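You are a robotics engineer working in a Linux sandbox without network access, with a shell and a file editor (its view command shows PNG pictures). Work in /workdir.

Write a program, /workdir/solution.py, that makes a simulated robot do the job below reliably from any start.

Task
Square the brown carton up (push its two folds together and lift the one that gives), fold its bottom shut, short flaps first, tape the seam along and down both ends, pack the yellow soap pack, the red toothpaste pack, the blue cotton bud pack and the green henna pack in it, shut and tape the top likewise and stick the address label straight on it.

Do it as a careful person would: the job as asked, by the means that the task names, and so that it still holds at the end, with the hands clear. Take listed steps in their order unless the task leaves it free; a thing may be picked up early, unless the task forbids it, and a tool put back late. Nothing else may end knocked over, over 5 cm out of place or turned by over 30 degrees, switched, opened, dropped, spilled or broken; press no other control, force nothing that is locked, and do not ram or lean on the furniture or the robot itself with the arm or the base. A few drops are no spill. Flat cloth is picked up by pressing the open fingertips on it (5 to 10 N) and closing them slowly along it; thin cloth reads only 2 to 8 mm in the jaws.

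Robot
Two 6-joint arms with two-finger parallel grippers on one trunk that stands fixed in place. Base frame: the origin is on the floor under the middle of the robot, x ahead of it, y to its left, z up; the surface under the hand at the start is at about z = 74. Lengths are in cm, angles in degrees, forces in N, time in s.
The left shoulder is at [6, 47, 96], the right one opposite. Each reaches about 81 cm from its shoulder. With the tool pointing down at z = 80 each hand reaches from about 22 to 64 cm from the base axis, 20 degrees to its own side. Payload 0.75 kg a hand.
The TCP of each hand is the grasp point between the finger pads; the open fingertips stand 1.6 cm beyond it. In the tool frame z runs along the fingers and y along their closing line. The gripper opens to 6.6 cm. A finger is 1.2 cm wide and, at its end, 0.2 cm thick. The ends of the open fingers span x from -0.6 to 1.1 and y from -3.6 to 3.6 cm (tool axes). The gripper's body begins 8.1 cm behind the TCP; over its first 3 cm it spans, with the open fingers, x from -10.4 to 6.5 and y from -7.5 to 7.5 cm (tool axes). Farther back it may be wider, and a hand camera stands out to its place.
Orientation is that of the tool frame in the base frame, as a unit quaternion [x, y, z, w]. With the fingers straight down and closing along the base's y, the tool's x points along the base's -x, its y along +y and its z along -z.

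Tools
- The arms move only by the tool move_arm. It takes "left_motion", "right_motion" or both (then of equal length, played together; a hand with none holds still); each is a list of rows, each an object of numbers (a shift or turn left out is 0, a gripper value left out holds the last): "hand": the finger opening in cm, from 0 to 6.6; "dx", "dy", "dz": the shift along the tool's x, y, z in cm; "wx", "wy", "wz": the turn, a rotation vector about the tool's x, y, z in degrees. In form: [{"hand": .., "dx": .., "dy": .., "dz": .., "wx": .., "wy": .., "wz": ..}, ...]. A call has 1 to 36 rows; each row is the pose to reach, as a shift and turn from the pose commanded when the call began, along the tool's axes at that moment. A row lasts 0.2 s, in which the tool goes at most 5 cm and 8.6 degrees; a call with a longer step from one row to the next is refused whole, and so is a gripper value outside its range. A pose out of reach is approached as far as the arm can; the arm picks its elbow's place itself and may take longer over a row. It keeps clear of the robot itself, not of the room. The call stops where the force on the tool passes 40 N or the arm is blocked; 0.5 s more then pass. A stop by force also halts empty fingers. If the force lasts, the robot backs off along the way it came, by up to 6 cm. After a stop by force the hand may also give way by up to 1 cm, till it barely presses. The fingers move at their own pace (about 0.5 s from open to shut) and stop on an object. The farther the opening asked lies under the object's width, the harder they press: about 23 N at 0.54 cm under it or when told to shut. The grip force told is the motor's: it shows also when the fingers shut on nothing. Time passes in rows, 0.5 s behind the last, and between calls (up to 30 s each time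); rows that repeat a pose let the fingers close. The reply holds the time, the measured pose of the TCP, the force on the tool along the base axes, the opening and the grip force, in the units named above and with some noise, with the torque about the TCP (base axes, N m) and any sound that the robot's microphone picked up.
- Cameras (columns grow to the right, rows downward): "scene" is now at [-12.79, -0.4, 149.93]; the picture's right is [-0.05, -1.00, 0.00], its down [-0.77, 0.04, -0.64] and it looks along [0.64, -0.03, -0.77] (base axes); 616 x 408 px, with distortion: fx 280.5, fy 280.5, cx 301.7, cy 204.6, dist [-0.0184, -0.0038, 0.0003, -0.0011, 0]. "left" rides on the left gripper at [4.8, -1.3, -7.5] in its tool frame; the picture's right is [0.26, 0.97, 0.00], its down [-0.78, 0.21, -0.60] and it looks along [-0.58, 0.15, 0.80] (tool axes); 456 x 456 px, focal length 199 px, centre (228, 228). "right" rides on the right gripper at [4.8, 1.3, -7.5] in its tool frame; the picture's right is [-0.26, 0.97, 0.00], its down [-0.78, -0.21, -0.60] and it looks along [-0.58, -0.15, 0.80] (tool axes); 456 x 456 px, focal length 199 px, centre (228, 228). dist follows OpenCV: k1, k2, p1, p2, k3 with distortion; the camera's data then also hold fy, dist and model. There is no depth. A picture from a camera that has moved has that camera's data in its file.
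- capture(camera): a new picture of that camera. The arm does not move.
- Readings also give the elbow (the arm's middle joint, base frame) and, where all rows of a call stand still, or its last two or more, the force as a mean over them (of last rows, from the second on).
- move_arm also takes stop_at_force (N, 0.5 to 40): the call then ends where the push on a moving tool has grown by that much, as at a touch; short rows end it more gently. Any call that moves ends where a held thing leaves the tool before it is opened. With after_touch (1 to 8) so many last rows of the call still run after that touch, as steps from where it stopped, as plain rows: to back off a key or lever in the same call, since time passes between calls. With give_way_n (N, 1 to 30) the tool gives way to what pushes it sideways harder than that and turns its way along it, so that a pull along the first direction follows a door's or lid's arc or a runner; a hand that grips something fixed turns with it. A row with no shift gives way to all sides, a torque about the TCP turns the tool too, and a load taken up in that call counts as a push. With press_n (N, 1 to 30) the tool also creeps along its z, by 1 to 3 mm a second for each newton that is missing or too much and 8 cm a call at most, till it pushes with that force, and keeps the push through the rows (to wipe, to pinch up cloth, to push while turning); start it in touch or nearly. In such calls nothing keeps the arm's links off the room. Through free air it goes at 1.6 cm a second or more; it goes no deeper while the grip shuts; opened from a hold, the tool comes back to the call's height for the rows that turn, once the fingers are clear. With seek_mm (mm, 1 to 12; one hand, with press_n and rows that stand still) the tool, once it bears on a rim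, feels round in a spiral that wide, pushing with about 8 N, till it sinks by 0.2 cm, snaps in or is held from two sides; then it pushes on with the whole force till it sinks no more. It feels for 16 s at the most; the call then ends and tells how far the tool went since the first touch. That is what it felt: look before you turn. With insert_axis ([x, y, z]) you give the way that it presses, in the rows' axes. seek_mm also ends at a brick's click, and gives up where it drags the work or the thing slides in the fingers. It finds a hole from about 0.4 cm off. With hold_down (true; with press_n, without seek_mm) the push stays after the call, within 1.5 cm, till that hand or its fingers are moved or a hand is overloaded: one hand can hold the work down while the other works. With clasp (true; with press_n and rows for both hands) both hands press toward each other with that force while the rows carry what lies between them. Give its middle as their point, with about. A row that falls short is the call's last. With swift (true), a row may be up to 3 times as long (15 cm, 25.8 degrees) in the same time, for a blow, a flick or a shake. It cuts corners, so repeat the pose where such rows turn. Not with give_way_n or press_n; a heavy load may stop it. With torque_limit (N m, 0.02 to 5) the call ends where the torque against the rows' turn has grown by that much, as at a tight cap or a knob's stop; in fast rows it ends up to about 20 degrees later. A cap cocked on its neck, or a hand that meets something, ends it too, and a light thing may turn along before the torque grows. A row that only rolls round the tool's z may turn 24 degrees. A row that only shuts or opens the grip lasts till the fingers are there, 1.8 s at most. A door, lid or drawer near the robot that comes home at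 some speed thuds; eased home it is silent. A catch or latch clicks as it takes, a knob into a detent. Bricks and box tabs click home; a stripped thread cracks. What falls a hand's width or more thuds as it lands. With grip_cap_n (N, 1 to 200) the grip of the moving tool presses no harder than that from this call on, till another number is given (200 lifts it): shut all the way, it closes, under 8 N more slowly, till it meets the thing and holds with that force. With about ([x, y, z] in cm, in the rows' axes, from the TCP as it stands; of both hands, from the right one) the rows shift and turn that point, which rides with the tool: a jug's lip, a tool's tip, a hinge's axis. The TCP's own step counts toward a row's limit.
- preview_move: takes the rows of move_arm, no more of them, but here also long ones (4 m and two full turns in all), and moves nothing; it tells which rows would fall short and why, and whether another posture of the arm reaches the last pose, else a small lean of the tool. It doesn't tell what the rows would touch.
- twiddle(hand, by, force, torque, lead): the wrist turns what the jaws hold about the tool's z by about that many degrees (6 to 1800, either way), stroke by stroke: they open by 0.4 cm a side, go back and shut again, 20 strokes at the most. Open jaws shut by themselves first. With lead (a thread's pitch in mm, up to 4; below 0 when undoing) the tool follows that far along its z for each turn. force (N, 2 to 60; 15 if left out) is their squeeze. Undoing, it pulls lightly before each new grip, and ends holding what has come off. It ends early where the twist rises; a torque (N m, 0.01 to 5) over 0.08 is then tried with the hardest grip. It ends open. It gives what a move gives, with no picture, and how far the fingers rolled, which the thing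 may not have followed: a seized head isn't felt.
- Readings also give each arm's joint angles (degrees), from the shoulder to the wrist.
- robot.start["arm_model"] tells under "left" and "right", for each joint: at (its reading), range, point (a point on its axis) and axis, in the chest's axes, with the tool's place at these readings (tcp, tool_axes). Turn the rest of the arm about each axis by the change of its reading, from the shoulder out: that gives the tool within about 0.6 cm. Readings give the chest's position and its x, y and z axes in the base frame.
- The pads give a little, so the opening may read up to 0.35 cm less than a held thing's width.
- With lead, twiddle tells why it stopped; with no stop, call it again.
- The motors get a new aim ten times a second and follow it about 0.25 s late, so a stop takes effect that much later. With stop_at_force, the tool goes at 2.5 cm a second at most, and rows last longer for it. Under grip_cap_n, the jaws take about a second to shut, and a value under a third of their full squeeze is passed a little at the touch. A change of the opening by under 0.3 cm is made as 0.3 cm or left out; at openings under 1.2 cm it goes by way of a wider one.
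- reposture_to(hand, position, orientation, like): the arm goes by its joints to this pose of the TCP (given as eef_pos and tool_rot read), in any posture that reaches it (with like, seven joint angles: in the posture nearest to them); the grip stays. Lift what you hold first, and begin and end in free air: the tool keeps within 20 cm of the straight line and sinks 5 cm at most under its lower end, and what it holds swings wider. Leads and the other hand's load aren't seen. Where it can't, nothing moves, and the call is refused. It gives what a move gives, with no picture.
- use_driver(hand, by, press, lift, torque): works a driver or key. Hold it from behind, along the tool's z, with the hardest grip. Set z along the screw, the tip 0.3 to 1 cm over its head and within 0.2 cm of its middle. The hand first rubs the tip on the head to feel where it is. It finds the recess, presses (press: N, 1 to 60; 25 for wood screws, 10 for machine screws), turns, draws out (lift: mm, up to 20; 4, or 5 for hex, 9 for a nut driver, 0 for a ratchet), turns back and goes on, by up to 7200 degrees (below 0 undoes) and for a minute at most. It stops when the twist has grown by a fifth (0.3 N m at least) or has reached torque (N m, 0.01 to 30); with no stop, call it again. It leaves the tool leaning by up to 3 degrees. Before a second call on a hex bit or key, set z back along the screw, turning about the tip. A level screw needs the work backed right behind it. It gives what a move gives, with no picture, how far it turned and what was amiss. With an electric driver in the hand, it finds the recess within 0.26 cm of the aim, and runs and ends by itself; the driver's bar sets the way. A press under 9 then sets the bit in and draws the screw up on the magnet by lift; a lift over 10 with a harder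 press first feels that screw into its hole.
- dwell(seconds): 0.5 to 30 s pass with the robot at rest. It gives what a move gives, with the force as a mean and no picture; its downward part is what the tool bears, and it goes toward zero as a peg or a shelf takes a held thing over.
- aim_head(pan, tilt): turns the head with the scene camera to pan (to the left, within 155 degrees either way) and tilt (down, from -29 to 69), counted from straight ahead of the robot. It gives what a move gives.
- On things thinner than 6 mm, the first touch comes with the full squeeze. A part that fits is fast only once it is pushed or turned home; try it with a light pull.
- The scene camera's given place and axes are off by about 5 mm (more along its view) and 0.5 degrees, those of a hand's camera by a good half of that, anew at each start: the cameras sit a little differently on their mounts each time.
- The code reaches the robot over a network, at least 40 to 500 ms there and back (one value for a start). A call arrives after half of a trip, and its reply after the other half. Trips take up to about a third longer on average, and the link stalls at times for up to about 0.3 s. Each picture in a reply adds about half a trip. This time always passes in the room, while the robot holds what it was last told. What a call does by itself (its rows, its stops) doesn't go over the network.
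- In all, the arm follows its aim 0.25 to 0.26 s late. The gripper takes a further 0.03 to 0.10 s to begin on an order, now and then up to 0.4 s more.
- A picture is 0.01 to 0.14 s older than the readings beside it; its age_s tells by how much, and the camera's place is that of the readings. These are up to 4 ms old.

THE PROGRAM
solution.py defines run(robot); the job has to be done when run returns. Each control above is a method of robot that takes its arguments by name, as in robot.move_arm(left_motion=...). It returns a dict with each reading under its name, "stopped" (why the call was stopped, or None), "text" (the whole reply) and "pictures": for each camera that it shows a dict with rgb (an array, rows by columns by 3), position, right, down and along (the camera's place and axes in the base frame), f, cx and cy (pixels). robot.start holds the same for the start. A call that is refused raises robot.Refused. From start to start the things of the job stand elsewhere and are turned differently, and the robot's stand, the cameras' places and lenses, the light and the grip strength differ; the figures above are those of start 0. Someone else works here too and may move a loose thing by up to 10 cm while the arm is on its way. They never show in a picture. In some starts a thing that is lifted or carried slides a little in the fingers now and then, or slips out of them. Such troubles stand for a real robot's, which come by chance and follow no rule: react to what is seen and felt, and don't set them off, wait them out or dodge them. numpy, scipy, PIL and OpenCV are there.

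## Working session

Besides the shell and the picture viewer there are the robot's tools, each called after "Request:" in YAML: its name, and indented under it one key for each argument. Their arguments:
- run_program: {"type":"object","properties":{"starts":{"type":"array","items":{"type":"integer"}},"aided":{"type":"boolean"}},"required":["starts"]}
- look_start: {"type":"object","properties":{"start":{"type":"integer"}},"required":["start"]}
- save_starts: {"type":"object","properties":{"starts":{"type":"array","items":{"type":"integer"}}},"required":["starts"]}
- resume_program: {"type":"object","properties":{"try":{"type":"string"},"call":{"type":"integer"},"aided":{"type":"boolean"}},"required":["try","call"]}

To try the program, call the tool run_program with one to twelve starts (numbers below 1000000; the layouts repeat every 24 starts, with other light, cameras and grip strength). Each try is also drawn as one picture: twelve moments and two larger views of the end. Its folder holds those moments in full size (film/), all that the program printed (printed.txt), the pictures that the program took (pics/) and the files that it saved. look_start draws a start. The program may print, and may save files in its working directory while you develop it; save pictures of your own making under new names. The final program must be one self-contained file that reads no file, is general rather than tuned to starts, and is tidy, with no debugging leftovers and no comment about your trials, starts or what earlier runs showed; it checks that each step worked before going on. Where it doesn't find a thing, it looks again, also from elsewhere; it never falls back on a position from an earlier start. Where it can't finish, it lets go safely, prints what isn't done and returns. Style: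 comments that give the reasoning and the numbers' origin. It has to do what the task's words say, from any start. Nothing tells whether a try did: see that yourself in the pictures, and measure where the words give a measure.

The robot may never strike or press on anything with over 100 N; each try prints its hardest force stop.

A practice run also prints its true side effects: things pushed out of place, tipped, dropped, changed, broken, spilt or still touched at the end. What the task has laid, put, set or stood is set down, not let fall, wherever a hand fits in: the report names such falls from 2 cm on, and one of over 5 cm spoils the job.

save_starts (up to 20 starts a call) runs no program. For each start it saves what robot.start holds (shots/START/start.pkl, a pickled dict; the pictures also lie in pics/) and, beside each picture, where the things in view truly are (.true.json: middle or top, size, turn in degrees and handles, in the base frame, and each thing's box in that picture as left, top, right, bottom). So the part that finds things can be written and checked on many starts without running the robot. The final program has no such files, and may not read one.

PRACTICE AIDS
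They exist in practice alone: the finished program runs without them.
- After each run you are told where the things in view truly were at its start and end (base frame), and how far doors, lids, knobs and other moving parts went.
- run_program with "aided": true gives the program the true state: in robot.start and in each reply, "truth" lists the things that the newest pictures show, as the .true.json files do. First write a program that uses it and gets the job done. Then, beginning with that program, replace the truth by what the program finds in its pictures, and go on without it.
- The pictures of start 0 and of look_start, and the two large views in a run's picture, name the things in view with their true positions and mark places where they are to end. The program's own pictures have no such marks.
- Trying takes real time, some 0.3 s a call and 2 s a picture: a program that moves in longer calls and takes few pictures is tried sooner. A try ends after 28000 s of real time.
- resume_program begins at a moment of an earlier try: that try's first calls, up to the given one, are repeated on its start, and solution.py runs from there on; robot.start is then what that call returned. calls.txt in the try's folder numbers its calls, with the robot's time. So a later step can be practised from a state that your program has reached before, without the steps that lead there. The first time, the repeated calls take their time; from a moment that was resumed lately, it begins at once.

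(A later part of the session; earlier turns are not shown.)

Request:
run_program:
  starts: [0,10,11,12,13,14,17,18,19]
  aided: true

```text
start 0: the program ran to its end; ended at 1111 s after 445 calls; force stops 0; side effects: none; picture: runs/073_start0/film.png
truly, at the start (base frame, cm): brown carton middle [39.5, 2.9, 74.2], turned -87.0 degrees; yellow soap pack middle [30.3, 21.8, 76.4], turned 0.0 degrees; brown carton inside top [35.3, 2.7, 81.8], turned -87.0 degrees; red toothpaste pack middle [32.6, 30.8, 76.4], turned 0.0 degrees; blue cotton bud pack middle [47.8, 30.8, 76.6], turned 0.0 degrees; green henna pack middle [45.3, 21.8, 76.5], turned 0.0 degrees; address label middle [41.5, -48.3, 82.3], turned -94.0 degrees; beige parts board middle [38.8, 25.8, 74.4], turned -90.0 degrees; brown carton back bottom flap middle [31.6, -12.5, 75.1], turned to 0.0 degrees (shut 90.0, open 0.0); brown carton left wall middle [39.4, 6.4, 74.8], turned to 2.0 degrees (shut 90.0, open 0.0); brown carton front bottom flap middle [30.9, 2.5, 74.2], turned to 0.0 degrees (shut 90.0, open 0.0); brown carton left bottom flap middle [31.1, 6.0, 74.8], turned to 0.0 degrees (shut 90.0, open 0.0); brown carton left top flap middle [47.6, 6.8, 74.8], turned to 0.0 degrees (shut 90.0, open 0.0); brown carton back wall middle [40.2, -12.0, 75.1], turned to 178.0 degrees (shut 90.0, open 0.0); brown carton front top flap middle [48.2, 3.3, 74.2], turned to 0.0 degrees (shut 90.0, open 0.0); brown carton back top flap middle [48.9, -11.6, 75.1], turned to 0.0 degrees (shut 90.0, open 0.0)
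truly, at the end (base frame, cm): brown carton middle [41.9, -15.1, 79.0], turned 180.0 degrees; yellow soap pack middle [40.7, -4.2, 76.2], turned -6.0 degrees; red toothpaste pack middle [39.2, -10.8, 76.3], turned -1.0 degrees; blue cotton bud pack middle [39.8, -3.9, 79.6], turned -2.0 degrees; green henna pack middle [39.4, -11.0, 79.6], turned 0.0 degrees; address label middle [41.5, -10.3, 84.0], turned -89.0 degrees; red tape gun middle [40.6, -33.2, 77.7], turned 0.0 degrees; label feeder middle [44.1, -48.4, 78.5], turned -94.0 degrees; black parts board middle [38.5, -41.1, 74.4], turned -94.0 degrees; brown carton front top flap middle [41.9, -11.2, 83.8], turned to 90.3 degrees (shut 90.0, open 0.0); yellow t-shirt middle [61.9, 46.2, 77.4], its own corners (two of the hem, then the upper outer ends) [[57.9, 44.1, 74.5], [61.6, 43.9, 74.6], [68.2, 38.3, 74.5], [61.7, 52.3, 77.8]], the middle of its top edge [66.5, 48.5, 74.6], 19% lying open; white wash tub middle [61.8, 45.1, 78.0], turned -90.0 degrees; brown carton right top flap middle [34.5, -7.3, 83.4], turned to 90.0 degrees (shut 90.0, open 0.0); beige parts board middle [38.8, 25.8, 74.4], turned -90.0 degrees; brown carton left top flap middle [49.3, -7.4, 82.5], turned to 104.3 degrees (shut 90.0, open 0.0); brown carton front bottom flap middle [41.9, -11.2, 74.2], turned to 90.0 degrees (shut 90.0, open 0.0)
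truly, parts that move: brown carton back bottom flap turns from 90 (shut) to 0 (open) degrees: 0 at the start, 0 to 91.6 on the way, 90 at the end; brown carton left wall turns from 90 (shut) to 0 (open) degrees: 2 at the start, 2 to 135 on the way, 89.7 at the end; brown carton front bottom flap turns from 90 (shut) to 0 (open) degrees: 0 at the start, 0 to 91.4 on the way, 90 at the end; brown carton left bottom flap turns from 90 (shut) to 0 (open) degrees: 0 at the start, 0 to 172 on the way, 89.7 at the end; brown carton left top flap turns from 90 (shut) to 0 (open) degrees: 0 at the start, 0 to 172 on the way, 104.3 at the end; brown carton back wall turns from 90 (shut) to 0 (open) degrees: 178 at the start, 45 to 178 on the way, 90.3 at the end; brown carton front top flap turns from 90 (shut) to 0 (open) degrees: 0 at the start, -98.4 to 91.3 on the way, 90.3 at the end; brown carton back top flap turns from 90 (shut) to 0 (open) degrees: 0 at the start, -107.6 to 90.9 on the way, 90.1 at the end
#0@0 cal 0.84 #1@44 #2@95 #3@110 #4@122 tail ############. 1 #5@178 #6@194    upr 39.0,-3.3 y-19 c90 f0/0/-57/-53 TRUE upr 38.6,-2.6 y-19 c90 f0/0/-42/-50 t0
   upr 39.0,-3.3 y-19 c90 f0/0/-57/-53 TRUE upr 38.6,-2.6 y-19 c90 f-0/0/-42/-53 t0
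   upr 39.1,-3.2 y-19 c89 f0/0/-57/-53 TRUE upr 38.6,-2.5 y-19 c90 f-0/0/-43/-53 t0
   upr 38.9,-3.2 y-19 c90 f0/0/-57/-53 TRUE upr 38.6,-2.5 y-19 c90 f-0/0/-43/-53 t0
   upr 39.1,-3.5 y-19 c90 f0/0/-57/-53 TRUE upr 38.6,-2.7 y-19 c90 f0/0/-43/-50 t0
#7@314 tail ############. 1 #8@406    upr 42.0,-8.1 y-0 c90 f88/71/116/92 TRUE upr 41.9,-7.4 y0 c90 f90/104/116/90 t0
label [-0.2 -2.9  0.5]
DONE

start 10: the program ran to its end; ended at 932 s after 431 calls; force stops 0; side effects: none; picture: runs/073_start10/film.png
truly, at the start (base frame, cm): brown carton middle [43.6, 6.1, 74.2], turned -76.0 degrees; yellow soap pack middle [40.3, 26.8, 76.4], turned 0.0 degrees; brown carton inside top [39.5, 5.0, 81.8], turned -76.0 degrees; red toothpaste pack middle [42.6, 35.8, 76.4], turned 0.0 degrees; blue cotton bud pack middle [57.8, 35.8, 76.6], turned 0.0 degrees; green henna pack middle [55.3, 26.8, 76.5], turned 0.0 degrees; address label middle [53.3, -45.7, 82.3], turned -92.0 degrees; brown carton back bottom flap middle [39.0, -10.6, 75.1], turned to 0.0 degrees (shut 90.0, open 0.0); brown carton front bottom flap middle [35.3, 3.9, 74.2], turned to 0.0 degrees (shut 90.0, open 0.0); brown carton left bottom flap middle [34.8, 7.4, 74.8], turned to 0.0 degrees (shut 90.0, open 0.0); brown carton back wall middle [47.4, -8.4, 75.1], turned to 178.0 degrees (shut 90.0, open 0.0); brown carton left wall middle [42.7, 9.5, 74.8], turned to 2.0 degrees (shut 90.0, open 0.0); beige parts board middle [48.8, 30.8, 74.4], turned -90.0 degrees; brown carton back top flap middle [55.7, -6.3, 75.1], turned to 0.0 degrees (shut 90.0, open 0.0); brown carton front top flap middle [52.0, 8.2, 74.2], turned to 0.0 degrees (shut 90.0, open 0.0); brown carton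 left top flap middle [50.7, 11.5, 74.8], turned to 0.0 degrees (shut 90.0, open 0.0)
truly, at the end (base frame, cm): brown carton middle [42.5, -15.7, 79.0], turned 180.0 degrees; yellow soap pack middle [40.0, -4.4, 76.2], turned -5.0 degrees; brown carton inside top [42.5, -8.0, 74.8], turned 180.0 degrees; red toothpaste pack middle [40.2, -11.6, 76.3], turned 0.0 degrees; blue cotton bud pack middle [40.6, -3.2, 79.6], turned -4.0 degrees; green henna pack middle [39.9, -11.3, 79.6], turned -1.0 degrees; address label middle [42.5, -11.2, 84.0], turned -91.0 degrees; red tape gun middle [50.5, -30.7, 77.7], turned -2.0 degrees; label feeder middle [55.9, -45.8, 78.5], turned -92.0 degrees; black parts board middle [50.1, -38.6, 74.4], turned -92.0 degrees; brown carton front top flap middle [42.5, -11.8, 83.8], turned to 90.3 degrees (shut 90.0, open 0.0); beige parts board middle [48.8, 30.8, 74.4], turned -90.0 degrees; brown carton right top flap middle [34.9, -7.9, 83.4], turned to 90.0 degrees (shut 90.0, open 0.0); brown carton left top flap middle [49.8, -8.1, 82.5], turned to 104.1 degrees (shut 90.0, open 0.0); brown carton front bottom flap middle [42.5, -11.8, 74.2], turned to 90.0 degrees (shut 90.0, open 0.0); brown carton back top flap middle [42.1, -4.1, 83.8], turned to 90.1 degrees (shut 90.0, open 0.0)
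truly, parts that move: brown carton back bottom flap turns from 90 (shut) to 0 (open) degrees: 0 at the start, 0 to 90.9 on the way, 90 at the end; brown carton front bottom flap turns from 90 (shut) to 0 (open) degrees: 0 at the start, 0 to 90.8 on the way, 90 at the end; brown carton left bottom flap turns from 90 (shut) to 0 (open) degrees: 0 at the start, 0 to 172 on the way, 89.7 at the end; brown carton back wall turns from 90 (shut) to 0 (open) degrees: 178 at the start, 45 to 178 on the way, 91.8 at the end; brown carton left wall turns from 90 (shut) to 0 (open) degrees: 2 at the start, 2 to 135 on the way, 88.2 at the end; brown carton back top flap turns from 90 (shut) to 0 (open) degrees: 0 at the start, -101.2 to 90.6 on the way, 90.1 at the end; brown carton front top flap turns from 90 (shut) to 0 (open) degrees: 0 at the start, -97.4 to 91.2 on the way, 90.3 at the end; brown carton left top flap turns from 90 (shut) to 0 (open) degrees: 0 at the start, 0 to 172 on the way, 104.1 at the end
#0@0 cal 0.88 #1@44 #2@95 #3@110 #4@122 tail ###########.. 1 #5@178 #6@194 #7@298 tail ############# 1 #8@392    upr 42.2,-7.8 y-0 c93 f66/69/97/92 TRUE upr 42.4,-8.0 y1 c90 f90/104/90/90 t0
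label [ 0.2 -3.5 -0.5]
DONE

start 11: the program ran to its end; ended at 931 s after 455 calls; force stops 0; side effects: none; picture: runs/073_start11/film.png
truly, at the start (base frame, cm): brown carton middle [37.0, 5.7, 74.2], turned -87.0 degrees; yellow soap pack middle [31.5, 25.5, 76.4], turned -1.0 degrees; brown carton inside top [32.8, 5.5, 81.8], turned -87.0 degrees; red toothpaste pack middle [34.0, 34.4, 76.4], turned -1.0 degrees; blue cotton bud pack middle [49.2, 34.1, 76.6], turned -1.0 degrees; green henna pack middle [46.5, 25.2, 76.5], turned -1.0 degrees; address label middle [44.4, -47.0, 82.3], turned -92.0 degrees; brown carton back wall middle [37.8, -9.3, 75.1], turned to 178.0 degrees (shut 90.0, open 0.0); brown carton back bottom flap middle [29.2, -9.7, 75.1], turned to 0.0 degrees (shut 90.0, open 0.0); brown carton back top flap middle [46.4, -8.8, 75.1], turned to 0.0 degrees (shut 90.0, open 0.0); brown carton front bottom flap middle [28.4, 5.3, 74.2], turned to 0.0 degrees (shut 90.0, open 0.0); beige parts board middle [40.1, 29.3, 74.4], turned -91.0 degrees; brown carton left wall middle [36.9, 9.2, 74.8], turned to 2.0 degrees (shut 90.0, open 0.0); brown carton left bottom flap middle [28.6, 8.8, 74.8], turned to 0.0 degrees (shut 90.0, open 0.0); brown carton front top flap middle [45.7, 6.1, 74.2], turned to 0.0 degrees (shut 90.0, open 0.0); brown carton left top flap middle [45.1, 9.6, 74.8], turned to 0.0 degrees (shut 90.0, open 0.0)
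truly, at the end (base frame, cm): brown carton middle [43.4, -15.9, 79.0], turned 180.0 degrees; yellow soap pack middle [41.8, -4.7, 76.2], turned -1.0 degrees; brown carton inside top [43.4, -8.3, 74.8], turned 180.0 degrees; red toothpaste pack middle [40.7, -12.0, 76.3], turned -1.0 degrees; blue cotton bud pack middle [41.5, -4.7, 79.6], turned -8.0 degrees; green henna pack middle [40.7, -11.8, 79.6], turned -1.0 degrees; address label middle [43.4, -11.3, 84.0], turned -91.0 degrees; label feeder middle [47.1, -47.1, 78.5], turned -92.0 degrees; red tape gun middle [41.5, -33.0, 77.7], turned -1.0 degrees; black parts board middle [41.2, -39.8, 74.4], turned -92.0 degrees; brown carton front top flap middle [43.4, -12.1, 83.8], turned to 90.3 degrees (shut 90.0, open 0.0); beige parts board middle [40.1, 29.3, 74.4], turned -91.0 degrees; yellow t-shirt middle [61.9, 51.2, 77.4], its own corners (two of the hem, then the upper outer ends) [[57.9, 49.0, 74.5], [61.6, 48.8, 74.6], [68.2, 43.3, 74.5], [61.7, 57.3, 77.8]], the middle of its top edge [66.5, 53.5, 74.6], 19% lying open; white wash tub middle [61.8, 50.0, 78.0], turned -90.0 degrees; brown carton right top flap middle [35.8, -8.1, 83.4], turned to 90.0 degrees (shut 90.0, open 0.0); brown carton left top flap middle [50.6, -8.4, 82.5], turned to 104.1 degrees (shut 90.0, open 0.0)
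truly, parts that move: brown carton back wall turns from 90 (shut) to 0 (open) degrees: 178 at the start, 45 to 178 on the way, 92.5 at the end; brown carton back bottom flap turns from 90 (shut) to 0 (open) degrees: 0 at the start, 0 to 90.8 on the way, 90 at the end; brown carton back top flap turns from 90 (shut) to 0 (open) degrees: 0 at the start, -100.5 to 90.5 on the way, 90.1 at the end; brown carton front bottom flap turns from 90 (shut) to 0 (open) degrees: 0 at the start, 0 to 90.7 on the way, 90 at the end; brown carton left wall turns from 90 (shut) to 0 (open) degrees: 2 at the start, 2 to 135 on the way, 87.5 at the end; brown carton left bottom flap turns from 90 (shut) to 0 (open) degrees: 0 at the start, 0 to 172 on the way, 89.7 at the end; brown carton front top flap turns from 90 (shut) to 0 (open) degrees: 0 at the start, -99.5 to 91 on the way, 90.3 at the end; brown carton left top flap turns from 90 (shut) to 0 (open) degrees: 0 at the start, 0 to 172 on the way, 104.1 at the end
#0@0 cal 0.83 #1@44 #2@95 #3@110 #4@123 taping: stopped in row 1 (right hand): the held thing left the tool; the commanded pose is now the measured one
tail ###########.. 1 #5@199 #6@215 #7@320 tail ############# 1 #8@416    upr 42.2,-7.7 y-0 c94 f90/90/90/90 TRUE upr 43.1,-8.1 y0 c90 f90/104/90/90 t0
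   upr 42.4,-8.0 y-1 c94 f106/69/116/92 TRUE upr 43.2,-8.2 y0 c90 f90/104/116/90 t0
label [ 0.2 -3.1 -0.2]
DONE

start 12: the program ran to its end; ended at 902 s after 430 calls; force stops 0; side effects: none; picture: runs/073_start12/film.png
truly, at the start (base frame, cm): brown carton middle [38.3, 0.5, 74.2], turned -63.0 degrees; yellow soap pack middle [35.3, 21.8, 76.4], turned 0.0 degrees; brown carton inside top [34.6, -1.4, 81.8], turned -63.0 degrees; red toothpaste pack middle [37.6, 30.8, 76.4], turned 0.0 degrees; blue cotton bud pack middle [52.8, 30.8, 76.6], turned 0.0 degrees; green henna pack middle [50.3, 21.8, 76.5], turned 0.0 degrees; address label middle [47.4, -50.4, 82.3], turned -86.0 degrees; beige parts board middle [43.8, 25.8, 74.4], turned -90.0 degrees; brown carton back bottom flap middle [37.3, -16.8, 75.1], turned to 0.0 degrees (shut 90.0, open 0.0); brown carton front bottom flap middle [30.6, -3.4, 74.2], turned to 0.0 degrees (shut 90.0, open 0.0); brown carton back wall middle [45.0, -12.9, 75.1], turned to 178.0 degrees (shut 90.0, open 0.0); brown carton left bottom flap middle [29.4, 0.0, 74.8], turned to 0.0 degrees (shut 90.0, open 0.0); brown carton left wall middle [36.8, 3.6, 74.8], turned to 2.0 degrees (shut 90.0, open 0.0); brown carton back top flap middle [52.8, -9.0, 75.1], turned to 0.0 degrees (shut 90.0, open 0.0); brown carton front top flap middle [46.1, 4.4, 74.2], turned to 0.0 degrees (shut 90.0, open 0.0); brown carton left top flap middle [44.2, 7.3, 74.8], turned to 0.0 degrees (shut 90.0, open 0.0)
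truly, at the end (base frame, cm): brown carton middle [42.8, -16.1, 79.0], turned 180.0 degrees; yellow soap pack middle [40.7, -5.2, 76.2], turned -4.0 degrees; red toothpaste pack middle [40.6, -12.2, 76.3], turned 0.0 degrees; blue cotton bud pack middle [41.1, -3.9, 79.6], turned -4.0 degrees; green henna pack middle [40.5, -11.9, 79.6], turned -2.0 degrees; address label middle [42.9, -11.0, 84.0], turned -90.0 degrees; red tape gun middle [42.8, -37.8, 77.7], turned 3.0 degrees; label feeder middle [50.0, -50.3, 78.5], turned -86.0 degrees; black parts board middle [43.4, -43.7, 74.4], turned -86.0 degrees; brown carton front top flap middle [42.8, -12.3, 83.8], turned to 90.3 degrees (shut 90.0, open 0.0); brown carton right top flap middle [35.5, -8.4, 83.4], turned to 90.0 degrees (shut 90.0, open 0.0); brown carton left top flap middle [50.3, -8.5, 82.5], turned to 104.1 degrees (shut 90.0, open 0.0); beige parts board middle [43.8, 25.8, 74.4], turned -90.0 degrees; brown carton front bottom flap middle [42.8, -12.3, 74.2], turned to 90.0 degrees (shut 90.0, open 0.0); yellow t-shirt middle [66.9, 46.2, 77.4], its own corners (two of the hem, then the upper outer ends) [[62.9, 44.0, 74.5], [66.6, 43.8, 74.6], [73.2, 38.3, 74.5], [66.7, 52.3, 77.8]], the middle of its top edge [71.5, 48.5, 74.6], 19% lying open; brown carton back top flap middle [42.8, -4.6, 83.8], turned to 90.1 degrees (shut 90.0, open 0.0)
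truly, parts that move: brown carton back bottom flap turns from 90 (shut) to 0 (open) degrees: 0 at the start, 0 to 91.4 on the way, 90 at the end; brown carton front bottom flap turns from 90 (shut) to 0 (open) degrees: 0 at the start, 0 to 91.2 on the way, 90 at the end; brown carton back wall turns from 90 (shut) to 0 (open) degrees: 178 at the start, 45 to 178 on the way, 90.2 at the end; brown carton left bottom flap turns from 90 (shut) to 0 (open) degrees: 0 at the start, 0 to 169.3 on the way, 89.7 at the end; brown carton left wall turns from 90 (shut) to 0 (open) degrees: 2 at the start, 2 to 135 on the way, 89.8 at the end; brown carton back top flap turns from 90 (shut) to 0 (open) degrees: 0 at the start, -102.6 to 91 on the way, 90.1 at the end; brown carton front top flap turns from 90 (shut) to 0 (open) degrees: 0 at the start, -101 to 91.3 on the way, 90.3 at the end; brown carton left top flap turns from 90 (shut) to 0 (open) degrees: 0 at the start, 0 to 172 on the way, 104.1 at the end
#0@0 cal 0.87 #1@44 #2@93 #3@108 #4@118 tail ############. 1 #5@175 #6@191 #7@293 tail ##########.#. 1 #8@391    upr 42.4,-8.0 y0 c90 f91/69/118/99 TRUE upr 42.8,-8.4 y-0 c90 f90/104/90/90 t0
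label [ 0.  -2.6  0.8]
DONE

start 13: the program ran to its end; ended at 458 s after 178 calls; force stops 0; side effects: pk gun is still touched; picture: runs/073_start13/film.png
truly, at the start (base frame, cm): brown carton middle [41.3, 5.4, 74.2], turned -84.0 degrees; yellow soap pack middle [29.8, 25.4, 76.4], turned 2.0 degrees; brown carton inside top [37.1, 4.9, 81.8], turned -84.0 degrees; red toothpaste pack middle [31.8, 34.5, 76.4], turned 2.0 degrees; blue cotton bud pack middle [47.0, 35.0, 76.6], turned 2.0 degrees; green henna pack middle [44.8, 25.9, 76.5], turned 2.0 degrees; address label middle [48.9, -46.7, 82.3], turned -76.0 degrees; brown carton back bottom flap middle [34.3, -10.5, 75.1], turned to 0.0 degrees (shut 90.0, open 0.0); brown carton back wall middle [42.9, -9.5, 75.1], turned to 178.0 degrees (shut 90.0, open 0.0); brown carton front bottom flap middle [32.7, 4.4, 74.2], turned to 0.0 degrees (shut 90.0, open 0.0); brown carton left bottom flap middle [32.7, 7.9, 74.8], turned to 0.0 degrees (shut 90.0, open 0.0); brown carton left wall middle [40.9, 8.9, 74.8], turned to 2.0 degrees (shut 90.0, open 0.0); brown carton back top flap middle [51.5, -8.6, 75.1], turned to 0.0 degrees (shut 90.0, open 0.0); brown carton front top flap middle [49.8, 6.3, 74.2], turned to 0.0 degrees (shut 90.0, open 0.0); brown carton left top flap middle [49.1, 9.8, 74.8], turned to 0.0 degrees (shut 90.0, open 0.0); beige parts board middle [38.2, 29.7, 74.4], turned -88.0 degrees
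truly, at the end (base frame, cm): brown carton middle [35.3, -17.5, 86.4], turned -32.0 degrees; yellow soap pack middle [29.8, 25.4, 76.4], turned 2.0 degrees; brown carton inside top [39.4, -11.1, 90.6], turned -32.0 degrees; red toothpaste pack middle [31.8, 34.5, 76.4], turned 2.0 degrees; blue cotton bud pack middle [47.0, 35.0, 76.6], turned 2.0 degrees; green henna pack middle [44.8, 25.9, 76.5], turned 2.0 degrees; address label middle [48.9, -46.7, 82.3], turned -76.0 degrees; red tape gun middle [42.9, -34.3, 90.7], turned 10.0 degrees; black parts board middle [43.8, -40.7, 74.4], turned -76.0 degrees; label feeder middle [51.4, -46.0, 78.5], turned -76.0 degrees; brown carton right wall middle [49.0, -17.2, 86.4], turned to 88.2 degrees (shut 90.0, open 0.0); brown carton front bottom flap middle [37.3, -14.3, 91.2], turned to 90.8 degrees (shut 90.0, open 0.0); brown carton right bottom flap middle [46.0, -15.1, 89.6], turned to 108.4 degrees (shut 90.0, open 0.0); brown carton front top flap middle [35.3, -17.5, 77.8], turned to 1.3 degrees (shut 90.0, open 0.0); brown carton right top flap middle [49.0, -17.2, 78.2], turned to 0.0 degrees (shut 90.0, open 0.0); brown carton back bottom flap middle [41.8, -8.0, 91.1], turned to 91.0 degrees (shut 90.0, open 0.0)
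truly, parts that move: brown carton back bottom flap turns from 90 (shut) to 0 (open) degrees: 0 at the start, 0 to 91 on the way, 91 at the end; brown carton back wall turns from 90 (shut) to 0 (open) degrees: 178 at the start, 45 to 178 on the way, 91.8 at the end; brown carton front bottom flap turns from 90 (shut) to 0 (open) degrees: 0 at the start, 0 to 90.9 on the way, 90.8 at the end; brown carton left bottom flap turns from 90 (shut) to 0 (open) degrees: 0 at the start, 0 to 172 on the way, 104.7 at the end; brown carton left wall turns from 90 (shut) to 0 (open) degrees: 2 at the start, 2 to 135 on the way, 88.2 at the end; brown carton back top flap turns from 90 (shut) to 0 (open) degrees: 0 at the start, -1 to 3 on the way, 0.2 at the end; brown carton front top flap turns from 90 (shut) to 0 (open) degrees: 0 at the start, -0.8 to 1.4 on the way, 1.3 at the end; brown carton left top flap turns from 90 (shut) to 0 (open) degrees: 0 at the start, 0 to 0 on the way, 0 at the end
#0@0 cal 0.90 #1@44 #2@95 #3@110 #4@122 taping: right hand out of reach, approached as far as the arm can
FAILED the right hand can't reach [ 38. -37.  91.]

start 14: the program ran to its end; ended at 1042 s after 450 calls; force stops 0; side effects: none; picture: runs/073_start14/film.png
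truly, at the start (base frame, cm): brown carton middle [48.6, 6.9, 74.2], turned -88.0 degrees; yellow soap pack middle [41.5, 26.6, 76.4], turned -2.0 degrees; brown carton inside top [44.4, 6.7, 81.8], turned -88.0 degrees; red toothpaste pack middle [44.0, 35.5, 76.4], turned -2.0 degrees; blue cotton bud pack middle [59.2, 35.0, 76.6], turned -2.0 degrees; green henna pack middle [56.5, 26.1, 76.5], turned -2.0 degrees; address label middle [54.8, -47.4, 82.3], turned -83.0 degrees; brown carton back bottom flap middle [40.6, -8.4, 75.1], turned to 0.0 degrees (shut 90.0, open 0.0); brown carton back wall middle [49.3, -8.1, 75.1], turned to 178.0 degrees (shut 90.0, open 0.0); brown carton front bottom flap middle [40.0, 6.5, 74.2], turned to 0.0 degrees (shut 90.0, open 0.0); brown carton left bottom flap middle [40.3, 10.1, 74.8], turned to 0.0 degrees (shut 90.0, open 0.0); beige parts board middle [50.1, 30.3, 74.4], turned -92.0 degrees; brown carton left wall middle [48.5, 10.4, 74.8], turned to 2.0 degrees (shut 90.0, open 0.0); brown carton back top flap middle [57.9, -7.7, 75.1], turned to 0.0 degrees (shut 90.0, open 0.0); brown carton front top flap middle [57.3, 7.3, 74.2], turned to 0.0 degrees (shut 90.0, open 0.0); brown carton left top flap middle [56.7, 10.8, 74.8], turned to 0.0 degrees (shut 90.0, open 0.0)
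truly, at the end (base frame, cm): brown carton middle [42.2, -15.2, 79.0], turned 179.0 degrees; yellow soap pack middle [40.2, -3.9, 76.2], turned -7.0 degrees; red toothpaste pack middle [40.5, -10.9, 76.3], turned 0.0 degrees; blue cotton bud pack middle [42.2, -2.6, 79.5], turned 1.0 degrees; green henna pack middle [43.0, -11.0, 79.6], turned -3.0 degrees; address label middle [42.7, -10.7, 84.0], turned -90.0 degrees; red tape gun middle [49.5, -33.8, 77.7], turned 8.0 degrees; black parts board middle [50.5, -40.8, 74.4], turned -83.0 degrees; label feeder middle [57.5, -47.0, 78.5], turned -83.0 degrees; brown carton front top flap middle [42.2, -11.4, 83.8], turned to 90.3 degrees (shut 90.0, open 0.0); beige parts board middle [50.1, 30.3, 74.4], turned -92.0 degrees; brown carton right top flap middle [34.7, -7.3, 83.4], turned to 90.0 degrees (shut 90.0, open 0.0); brown carton left top flap middle [49.5, -7.7, 82.5], turned to 104.2 degrees (shut 90.0, open 0.0); brown carton front bottom flap middle [42.2, -11.4, 74.2], turned to 90.0 degrees (shut 90.0, open 0.0); brown carton back top flap middle [41.8, -3.6, 83.8], turned to 90.2 degrees (shut 90.0, open 0.0); brown carton left wall middle [53.2, -7.6, 79.0], turned to 88.0 degrees (shut 90.0, open 0.0)
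truly, parts that move: brown carton back bottom flap turns from 90 (shut) to 0 (open) degrees: 0 at the start, 0 to 90.8 on the way, 90 at the end; brown carton back wall turns from 90 (shut) to 0 (open) degrees: 178 at the start, 45 to 178 on the way, 92 at the end; brown carton front bottom flap turns from 90 (shut) to 0 (open) degrees: 0 at the start, 0 to 90.8 on the way, 90 at the end; brown carton left bottom flap turns from 90 (shut) to 0 (open) degrees: 0 at the start, 0 to 172 on the way, 89.7 at the end; brown carton left wall turns from 90 (shut) to 0 (open) degrees: 2 at the start, 2 to 135 on the way, 88 at the end; brown carton back top flap turns from 90 (shut) to 0 (open) degrees: 0 at the start, -104.5 to 90.5 on the way, 90.2 at the end; brown carton front top flap turns from 90 (shut) to 0 (open) degrees: 0 at the start, -97.1 to 90.8 on the way, 90.3 at the end; brown carton left top flap turns from 90 (shut) to 0 (open) degrees: 0 at the start, 0 to 172 on the way, 104.2 at the end
#0@0 cal 0.88 #1@44 #2@95 #3@110 #4@122 tail ############# 1 #5@181 #6@197    upr 39.1,-3.0 y-20 c94 f0/0/-48/-50 TRUE upr 38.8,-2.8 y-18 c90 f0/0/-53/-49 t1
#7@315 tail ############# 1 #8@411 label [ 0.7 -3.7  0. ]
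DONE

start 17: the program ran to its end; ended at 947 s after 437 calls; force stops 0; side effects: none; picture: runs/073_start17/film.png
truly, at the start (base frame, cm): brown carton middle [37.0, 6.1, 74.2], turned -97.0 degrees; yellow soap pack middle [30.3, 26.8, 76.4], turned 0.0 degrees; brown carton inside top [32.8, 6.6, 81.8], turned -97.0 degrees; red toothpaste pack middle [32.6, 35.8, 76.4], turned 0.0 degrees; blue cotton bud pack middle [47.8, 35.8, 76.6], turned 0.0 degrees; green henna pack middle [45.3, 26.8, 76.5], turned 0.0 degrees; address label middle [43.9, -46.1, 82.3], turned -94.0 degrees; beige parts board middle [38.8, 30.8, 74.4], turned -90.0 degrees; brown carton back wall middle [35.3, -8.8, 75.1], turned to 178.0 degrees (shut 90.0, open 0.0); brown carton back bottom flap middle [26.7, -7.8, 75.1], turned to 0.0 degrees (shut 90.0, open 0.0); brown carton back top flap middle [43.8, -9.8, 75.1], turned to 0.0 degrees (shut 90.0, open 0.0); brown carton left wall middle [37.4, 9.6, 74.8], turned to 2.0 degrees (shut 90.0, open 0.0); brown carton front bottom flap middle [28.4, 7.1, 74.2], turned to 0.0 degrees (shut 90.0, open 0.0); brown carton front top flap middle [45.6, 5.1, 74.2], turned to 0.0 degrees (shut 90.0, open 0.0); brown carton left bottom flap middle [29.2, 10.5, 74.8], turned to 0.0 degrees (shut 90.0, open 0.0); brown carton left top flap middle [45.6, 8.6, 74.8], turned to 0.0 degrees (shut 90.0, open 0.0)
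truly, at the end (base frame, cm): brown carton middle [43.1, -15.3, 79.0], turned 179.0 degrees; yellow soap pack middle [41.4, -3.8, 76.2], turned -3.0 degrees; red toothpaste pack middle [40.7, -11.3, 76.3], turned -1.0 degrees; blue cotton bud pack middle [41.0, -2.8, 79.6], turned -4.0 degrees; green henna pack middle [40.8, -11.1, 79.6], turned -1.0 degrees; address label middle [42.9, -11.0, 84.0], turned -91.0 degrees; label feeder middle [46.5, -46.3, 78.5], turned -94.0 degrees; red tape gun middle [42.3, -31.6, 77.7], turned -4.0 degrees; black parts board middle [40.9, -38.8, 74.4], turned -94.0 degrees; brown carton front top flap middle [43.1, -11.5, 83.8], turned to 90.3 degrees (shut 90.0, open 0.0); beige parts board middle [38.8, 30.8, 74.4], turned -90.0 degrees; yellow t-shirt middle [61.9, 51.2, 77.4], its own corners (two of the hem, then the upper outer ends) [[57.9, 49.1, 74.5], [61.6, 48.9, 74.6], [68.2, 43.3, 74.5], [61.7, 57.3, 77.9]], the middle of its top edge [66.5, 53.5, 74.6], 19% lying open; white wash tub middle [61.8, 50.1, 78.0], turned -90.0 degrees; brown carton right top flap middle [35.5, -7.3, 83.4], turned to 90.0 degrees (shut 90.0, open 0.0); brown carton left top flap middle [50.4, -7.9, 82.5], turned to 104.3 degrees (shut 90.0, open 0.0); brown carton front bottom flap middle [43.1, -11.5, 74.2], turned to 90.0 degrees (shut 90.0, open 0.0)
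truly, parts that move: brown carton back wall turns from 90 (shut) to 0 (open) degrees: 178 at the start, 45 to 178 on the way, 92.6 at the end; brown carton back bottom flap turns from 90 (shut) to 0 (open) degrees: 0 at the start, 0 to 90.8 on the way, 90 at the end; brown carton back top flap turns from 90 (shut) to 0 (open) degrees: 0 at the start, -105.5 to 90.5 on the way, 90.2 at the end; brown carton left wall turns from 90 (shut) to 0 (open) degrees: 2 at the start, 2 to 135 on the way, 87.4 at the end; brown carton front bottom flap turns from 90 (shut) to 0 (open) degrees: 0 at the start, 0 to 90.7 on the way, 90 at the end; brown carton front top flap turns from 90 (shut) to 0 (open) degrees: 0 at the start, -95.9 to 91 on the way, 90.3 at the end; brown carton left bottom flap turns from 90 (shut) to 0 (open) degrees: 0 at the start, 0 to 172 on the way, 89.7 at the end; brown carton left top flap turns from 90 (shut) to 0 (open) degrees: 0 at the start, 0 to 172 on the way, 104.3 at the end
#0@0 cal 0.82 #1@44 #2@93 #3@108 #4@120 tail ###########.. 1 #5@175 #6@191 #7@304 tail ############. 1 #8@398 label [ 0.  -3.7 -0.7]
DONE

start 18: the program ran to its end; ended at 874 s after 392 calls; force stops 1, the hardest at 40 N; side effects: pk gun is still touched; picture: runs/073_start18/film.png
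truly, at the start (base frame, cm): brown carton middle [47.6, 5.7, 74.2], turned -100.0 degrees; yellow soap pack middle [42.6, 25.5, 76.4], turned 1.0 degrees; brown carton inside top [43.4, 6.4, 81.8], turned -100.0 degrees; red toothpaste pack middle [44.8, 34.5, 76.4], turned 1.0 degrees; blue cotton bud pack middle [60.0, 34.7, 76.6], turned 1.0 degrees; green henna pack middle [57.6, 25.7, 76.5], turned 1.0 degrees; address label middle [55.3, -45.7, 82.3], turned -83.0 degrees; brown carton back bottom flap middle [36.4, -7.5, 75.1], turned to 0.0 degrees (shut 90.0, open 0.0); brown carton back wall middle [44.9, -9.1, 75.1], turned to 178.0 degrees (shut 90.0, open 0.0); brown carton front bottom flap middle [39.1, 7.2, 74.2], turned to 0.0 degrees (shut 90.0, open 0.0); brown carton left bottom flap middle [40.1, 10.6, 74.8], turned to 0.0 degrees (shut 90.0, open 0.0); beige parts board middle [51.1, 29.6, 74.4], turned -89.0 degrees; brown carton left wall middle [48.2, 9.1, 74.8], turned to 2.0 degrees (shut 90.0, open 0.0); brown carton back top flap middle [53.3, -10.6, 75.1], turned to 0.0 degrees (shut 90.0, open 0.0); brown carton front top flap middle [56.1, 4.1, 74.2], turned to 0.0 degrees (shut 90.0, open 0.0); brown carton left top flap middle [56.3, 7.6, 74.8], turned to 0.0 degrees (shut 90.0, open 0.0)
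truly, at the end (base frame, cm): brown carton middle [33.4, -19.2, 79.0], turned 148.0 degrees; yellow soap pack middle [37.5, -8.9, 76.2], turned -38.0 degrees; red toothpaste pack middle [33.9, -14.6, 76.3], turned -34.0 degrees; blue cotton bud pack middle [38.4, -7.9, 79.6], turned -39.0 degrees; green henna pack middle [33.3, -14.1, 79.6], turned -32.0 degrees; red tape gun middle [25.8, -18.9, 109.4], turned -31.0 degrees; brown carton front top flap middle [35.4, -15.9, 83.8], turned to 90.3 degrees (shut 90.0, open 0.0); brown carton right top flap middle [31.1, -8.6, 83.4], turned to 90.0 degrees (shut 90.0, open 0.0); brown carton back top flap middle [39.2, -9.2, 83.8], turned to 90.4 degrees (shut 90.0, open 0.0); brown carton right wall middle [27.8, -6.6, 79.0], turned to 88.7 degrees (shut 90.0, open 0.0); beige parts board middle [51.1, 29.6, 74.4], turned -89.0 degrees; brown carton left top flap middle [43.7, -16.5, 82.5], turned to 104.3 degrees (shut 90.0, open 0.0); brown carton right bottom flap middle [31.1, -8.6, 74.5], turned to 89.8 degrees (shut 90.0, open 0.0); brown carton back wall middle [41.2, -5.9, 79.0], turned to 91.3 degrees (shut 90.0, open 0.0); brown carton front bottom flap middle [35.4, -15.9, 74.2], turned to 90.1 degrees (shut 90.0, open 0.0); brown carton left wall middle [46.8, -18.4, 79.0], turned to 88.7 degrees (shut 90.0, open 0.0)
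truly, parts that move: brown carton back bottom flap turns from 90 (shut) to 0 (open) degrees: 0 at the start, 0 to 91.1 on the way, 90.1 at the end; brown carton back wall turns from 90 (shut) to 0 (open) degrees: 178 at the start, 45 to 178 on the way, 91.3 at the end; brown carton front bottom flap turns from 90 (shut) to 0 (open) degrees: 0 at the start, 0 to 91 on the way, 90.1 at the end; brown carton left bottom flap turns from 90 (shut) to 0 (open) degrees: 0 at the start, 0 to 172 on the way, 89.8 at the end; brown carton left wall turns from 90 (shut) to 0 (open) degrees: 2 at the start, 2 to 135 on the way, 88.7 at the end; brown carton back top flap turns from 90 (shut) to 0 (open) degrees: 0 at the start, -101.2 to 90.8 on the way, 90.4 at the end; brown carton front top flap turns from 90 (shut) to 0 (open) degrees: 0 at the start, -99.8 to 91.5 on the way, 90.3 at the end; brown carton left top flap turns from 90 (shut) to 0 (open) degrees: 0 at the start, 0 to 172 on the way, 104.3 at the end
#0@0 cal 0.84 #1@44 #2@93 #3@108    bot 39.8,-11.3 y-34 c90 f105/105/0/0 TRUE bot 38.4,-11.7 y-34 c90 f104/104/0/1 t0
#4@120    bot 39.9,-11.2 y-32 c89 f95/95/52/56 TRUE bot 38.5,-11.4 y-33 c90 f104/104/54/54 t0
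   bot 39.9,-11.4 y-33 c89 f90/90/90/90 TRUE bot 38.5,-11.5 y-33 c89 f90/108/90/91 t0
tail ############# 1 #5@179 #6@195 #7@300    upr 38.5,-11.8 y-31 c92 f0/2/-42/-51 TRUE upr 37.2,-12.0 y-31 c91 f0/0/-42/-50 t0
taping: stopped in row 8 (right hand): the arm was blocked (upper arm on something outside); the commanded pose is now the measured one
FAILED stopped in row 2 (right hand): the force on the tool passed its limit at 40 N (the readings are from after the stop); the commanded pose is now the measured one

start 19: the program ran to its end; ended at 887 s after 433 calls; force stops 0; side effects: none; picture: runs/073_start19/film.png
truly, at the start (base frame, cm): yellow soap pack middle [40.3, 21.8, 76.4], turned 0.0 degrees; brown carton inside top [43.5, 1.5, 81.8], turned -90.0 degrees; red toothpaste pack middle [42.6, 30.8, 76.4], turned 0.0 degrees; blue cotton bud pack middle [57.8, 30.8, 76.6], turned 0.0 degrees; green henna pack middle [55.3, 21.8, 76.5], turned 0.0 degrees; address label middle [52.3, -48.0, 82.3], turned -90.0 degrees; brown carton back bottom flap middle [39.1, -13.5, 75.1], turned to 0.0 degrees (shut 90.0, open 0.0); brown carton front bottom flap middle [39.1, 1.5, 74.2], turned to 0.0 degrees (shut 90.0, open 0.0); brown carton left bottom flap middle [39.5, 5.0, 74.8], turned to 0.0 degrees (shut 90.0, open 0.0); brown carton back wall middle [47.7, -13.5, 75.1], turned to 178.0 degrees (shut 90.0, open 0.0); brown carton left wall middle [47.7, 5.0, 74.8], turned to 2.0 degrees (shut 90.0, open 0.0); brown carton back top flap middle [56.4, -13.5, 75.1], turned to 0.0 degrees (shut 90.0, open 0.0); brown carton left top flap middle [56.0, 5.0, 74.8], turned to 0.0 degrees (shut 90.0, open 0.0); brown carton front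 top flap middle [56.4, 1.5, 74.2], turned to 0.0 degrees (shut 90.0, open 0.0)
truly, at the end (base frame, cm): brown carton middle [41.9, -15.7, 79.0], turned -180.0 degrees; yellow soap pack middle [39.9, -3.8, 76.2], turned -1.0 degrees; red toothpaste pack middle [39.6, -11.6, 76.3], turned -1.0 degrees; blue cotton bud pack middle [40.3, -3.3, 79.6], turned -3.0 degrees; green henna pack middle [39.3, -11.3, 79.6], turned -2.0 degrees; address label middle [42.7, -11.3, 84.0], turned -89.0 degrees; red tape gun middle [49.9, -33.8, 77.7], turned 2.0 degrees; black parts board middle [48.8, -41.0, 74.4], turned -90.0 degrees; label feeder middle [54.9, -48.0, 78.5], turned -90.0 degrees; brown carton front top flap middle [41.9, -11.9, 83.8], turned to 90.3 degrees (shut 90.0, open 0.0); brown carton right top flap middle [34.2, -7.9, 83.4], turned to 90.0 degrees (shut 90.0, open 0.0); brown carton left top flap middle [49.1, -8.2, 82.5], turned to 104.1 degrees (shut 90.0, open 0.0); beige parts board middle [48.8, 25.8, 74.4], turned -90.0 degrees; brown carton front bottom flap middle [41.9, -11.9, 74.2], turned to 90.0 degrees (shut 90.0, open 0.0); brown carton back top flap middle [41.3, -4.2, 83.8], turned to 90.1 degrees (shut 90.0, open 0.0); brown carton right wall middle [30.4, -8.0, 79.0], turned to 87.4 degrees (shut 90.0, open 0.0)
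truly, parts that move: brown carton back bottom flap turns from 90 (shut) to 0 (open) degrees: 0 at the start, 0 to 90.8 on the way, 90 at the end; brown carton front bottom flap turns from 90 (shut) to 0 (open) degrees: 0 at the start, 0 to 90.6 on the way, 90 at the end; brown carton left bottom flap turns from 90 (shut) to 0 (open) degrees: 0 at the start, 0 to 169.2 on the way, 89.7 at the end; brown carton back wall turns from 90 (shut) to 0 (open) degrees: 178 at the start, 45 to 178 on the way, 92.6 at the end; brown carton left wall turns from 90 (shut) to 0 (open) degrees: 2 at the start, 2 to 135 on the way, 87.4 at the end; brown carton back top flap turns from 90 (shut) to 0 (open) degrees: 0 at the start, -110.6 to 90.4 on the way, 90.1 at the end; brown carton left top flap turns from 90 (shut) to 0 (open) degrees: 0 at the start, 0 to 172 on the way, 104.1 at the end; brown carton front top flap turns from 90 (shut) to 0 (open) degrees: 0 at the start, -98.2 to 90.9 on the way, 90.3 at the end
#0@0 cal 0.72 #1@44 #2@95 #3@110 #4@122 tail ############. 1 #5@179 #6@195 #7@300 tail ############# 1 #8@394    address l off [ 1.2 -1.4  0. ] -1
label [ 1.1 -3.7  0.5]
DONE
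```

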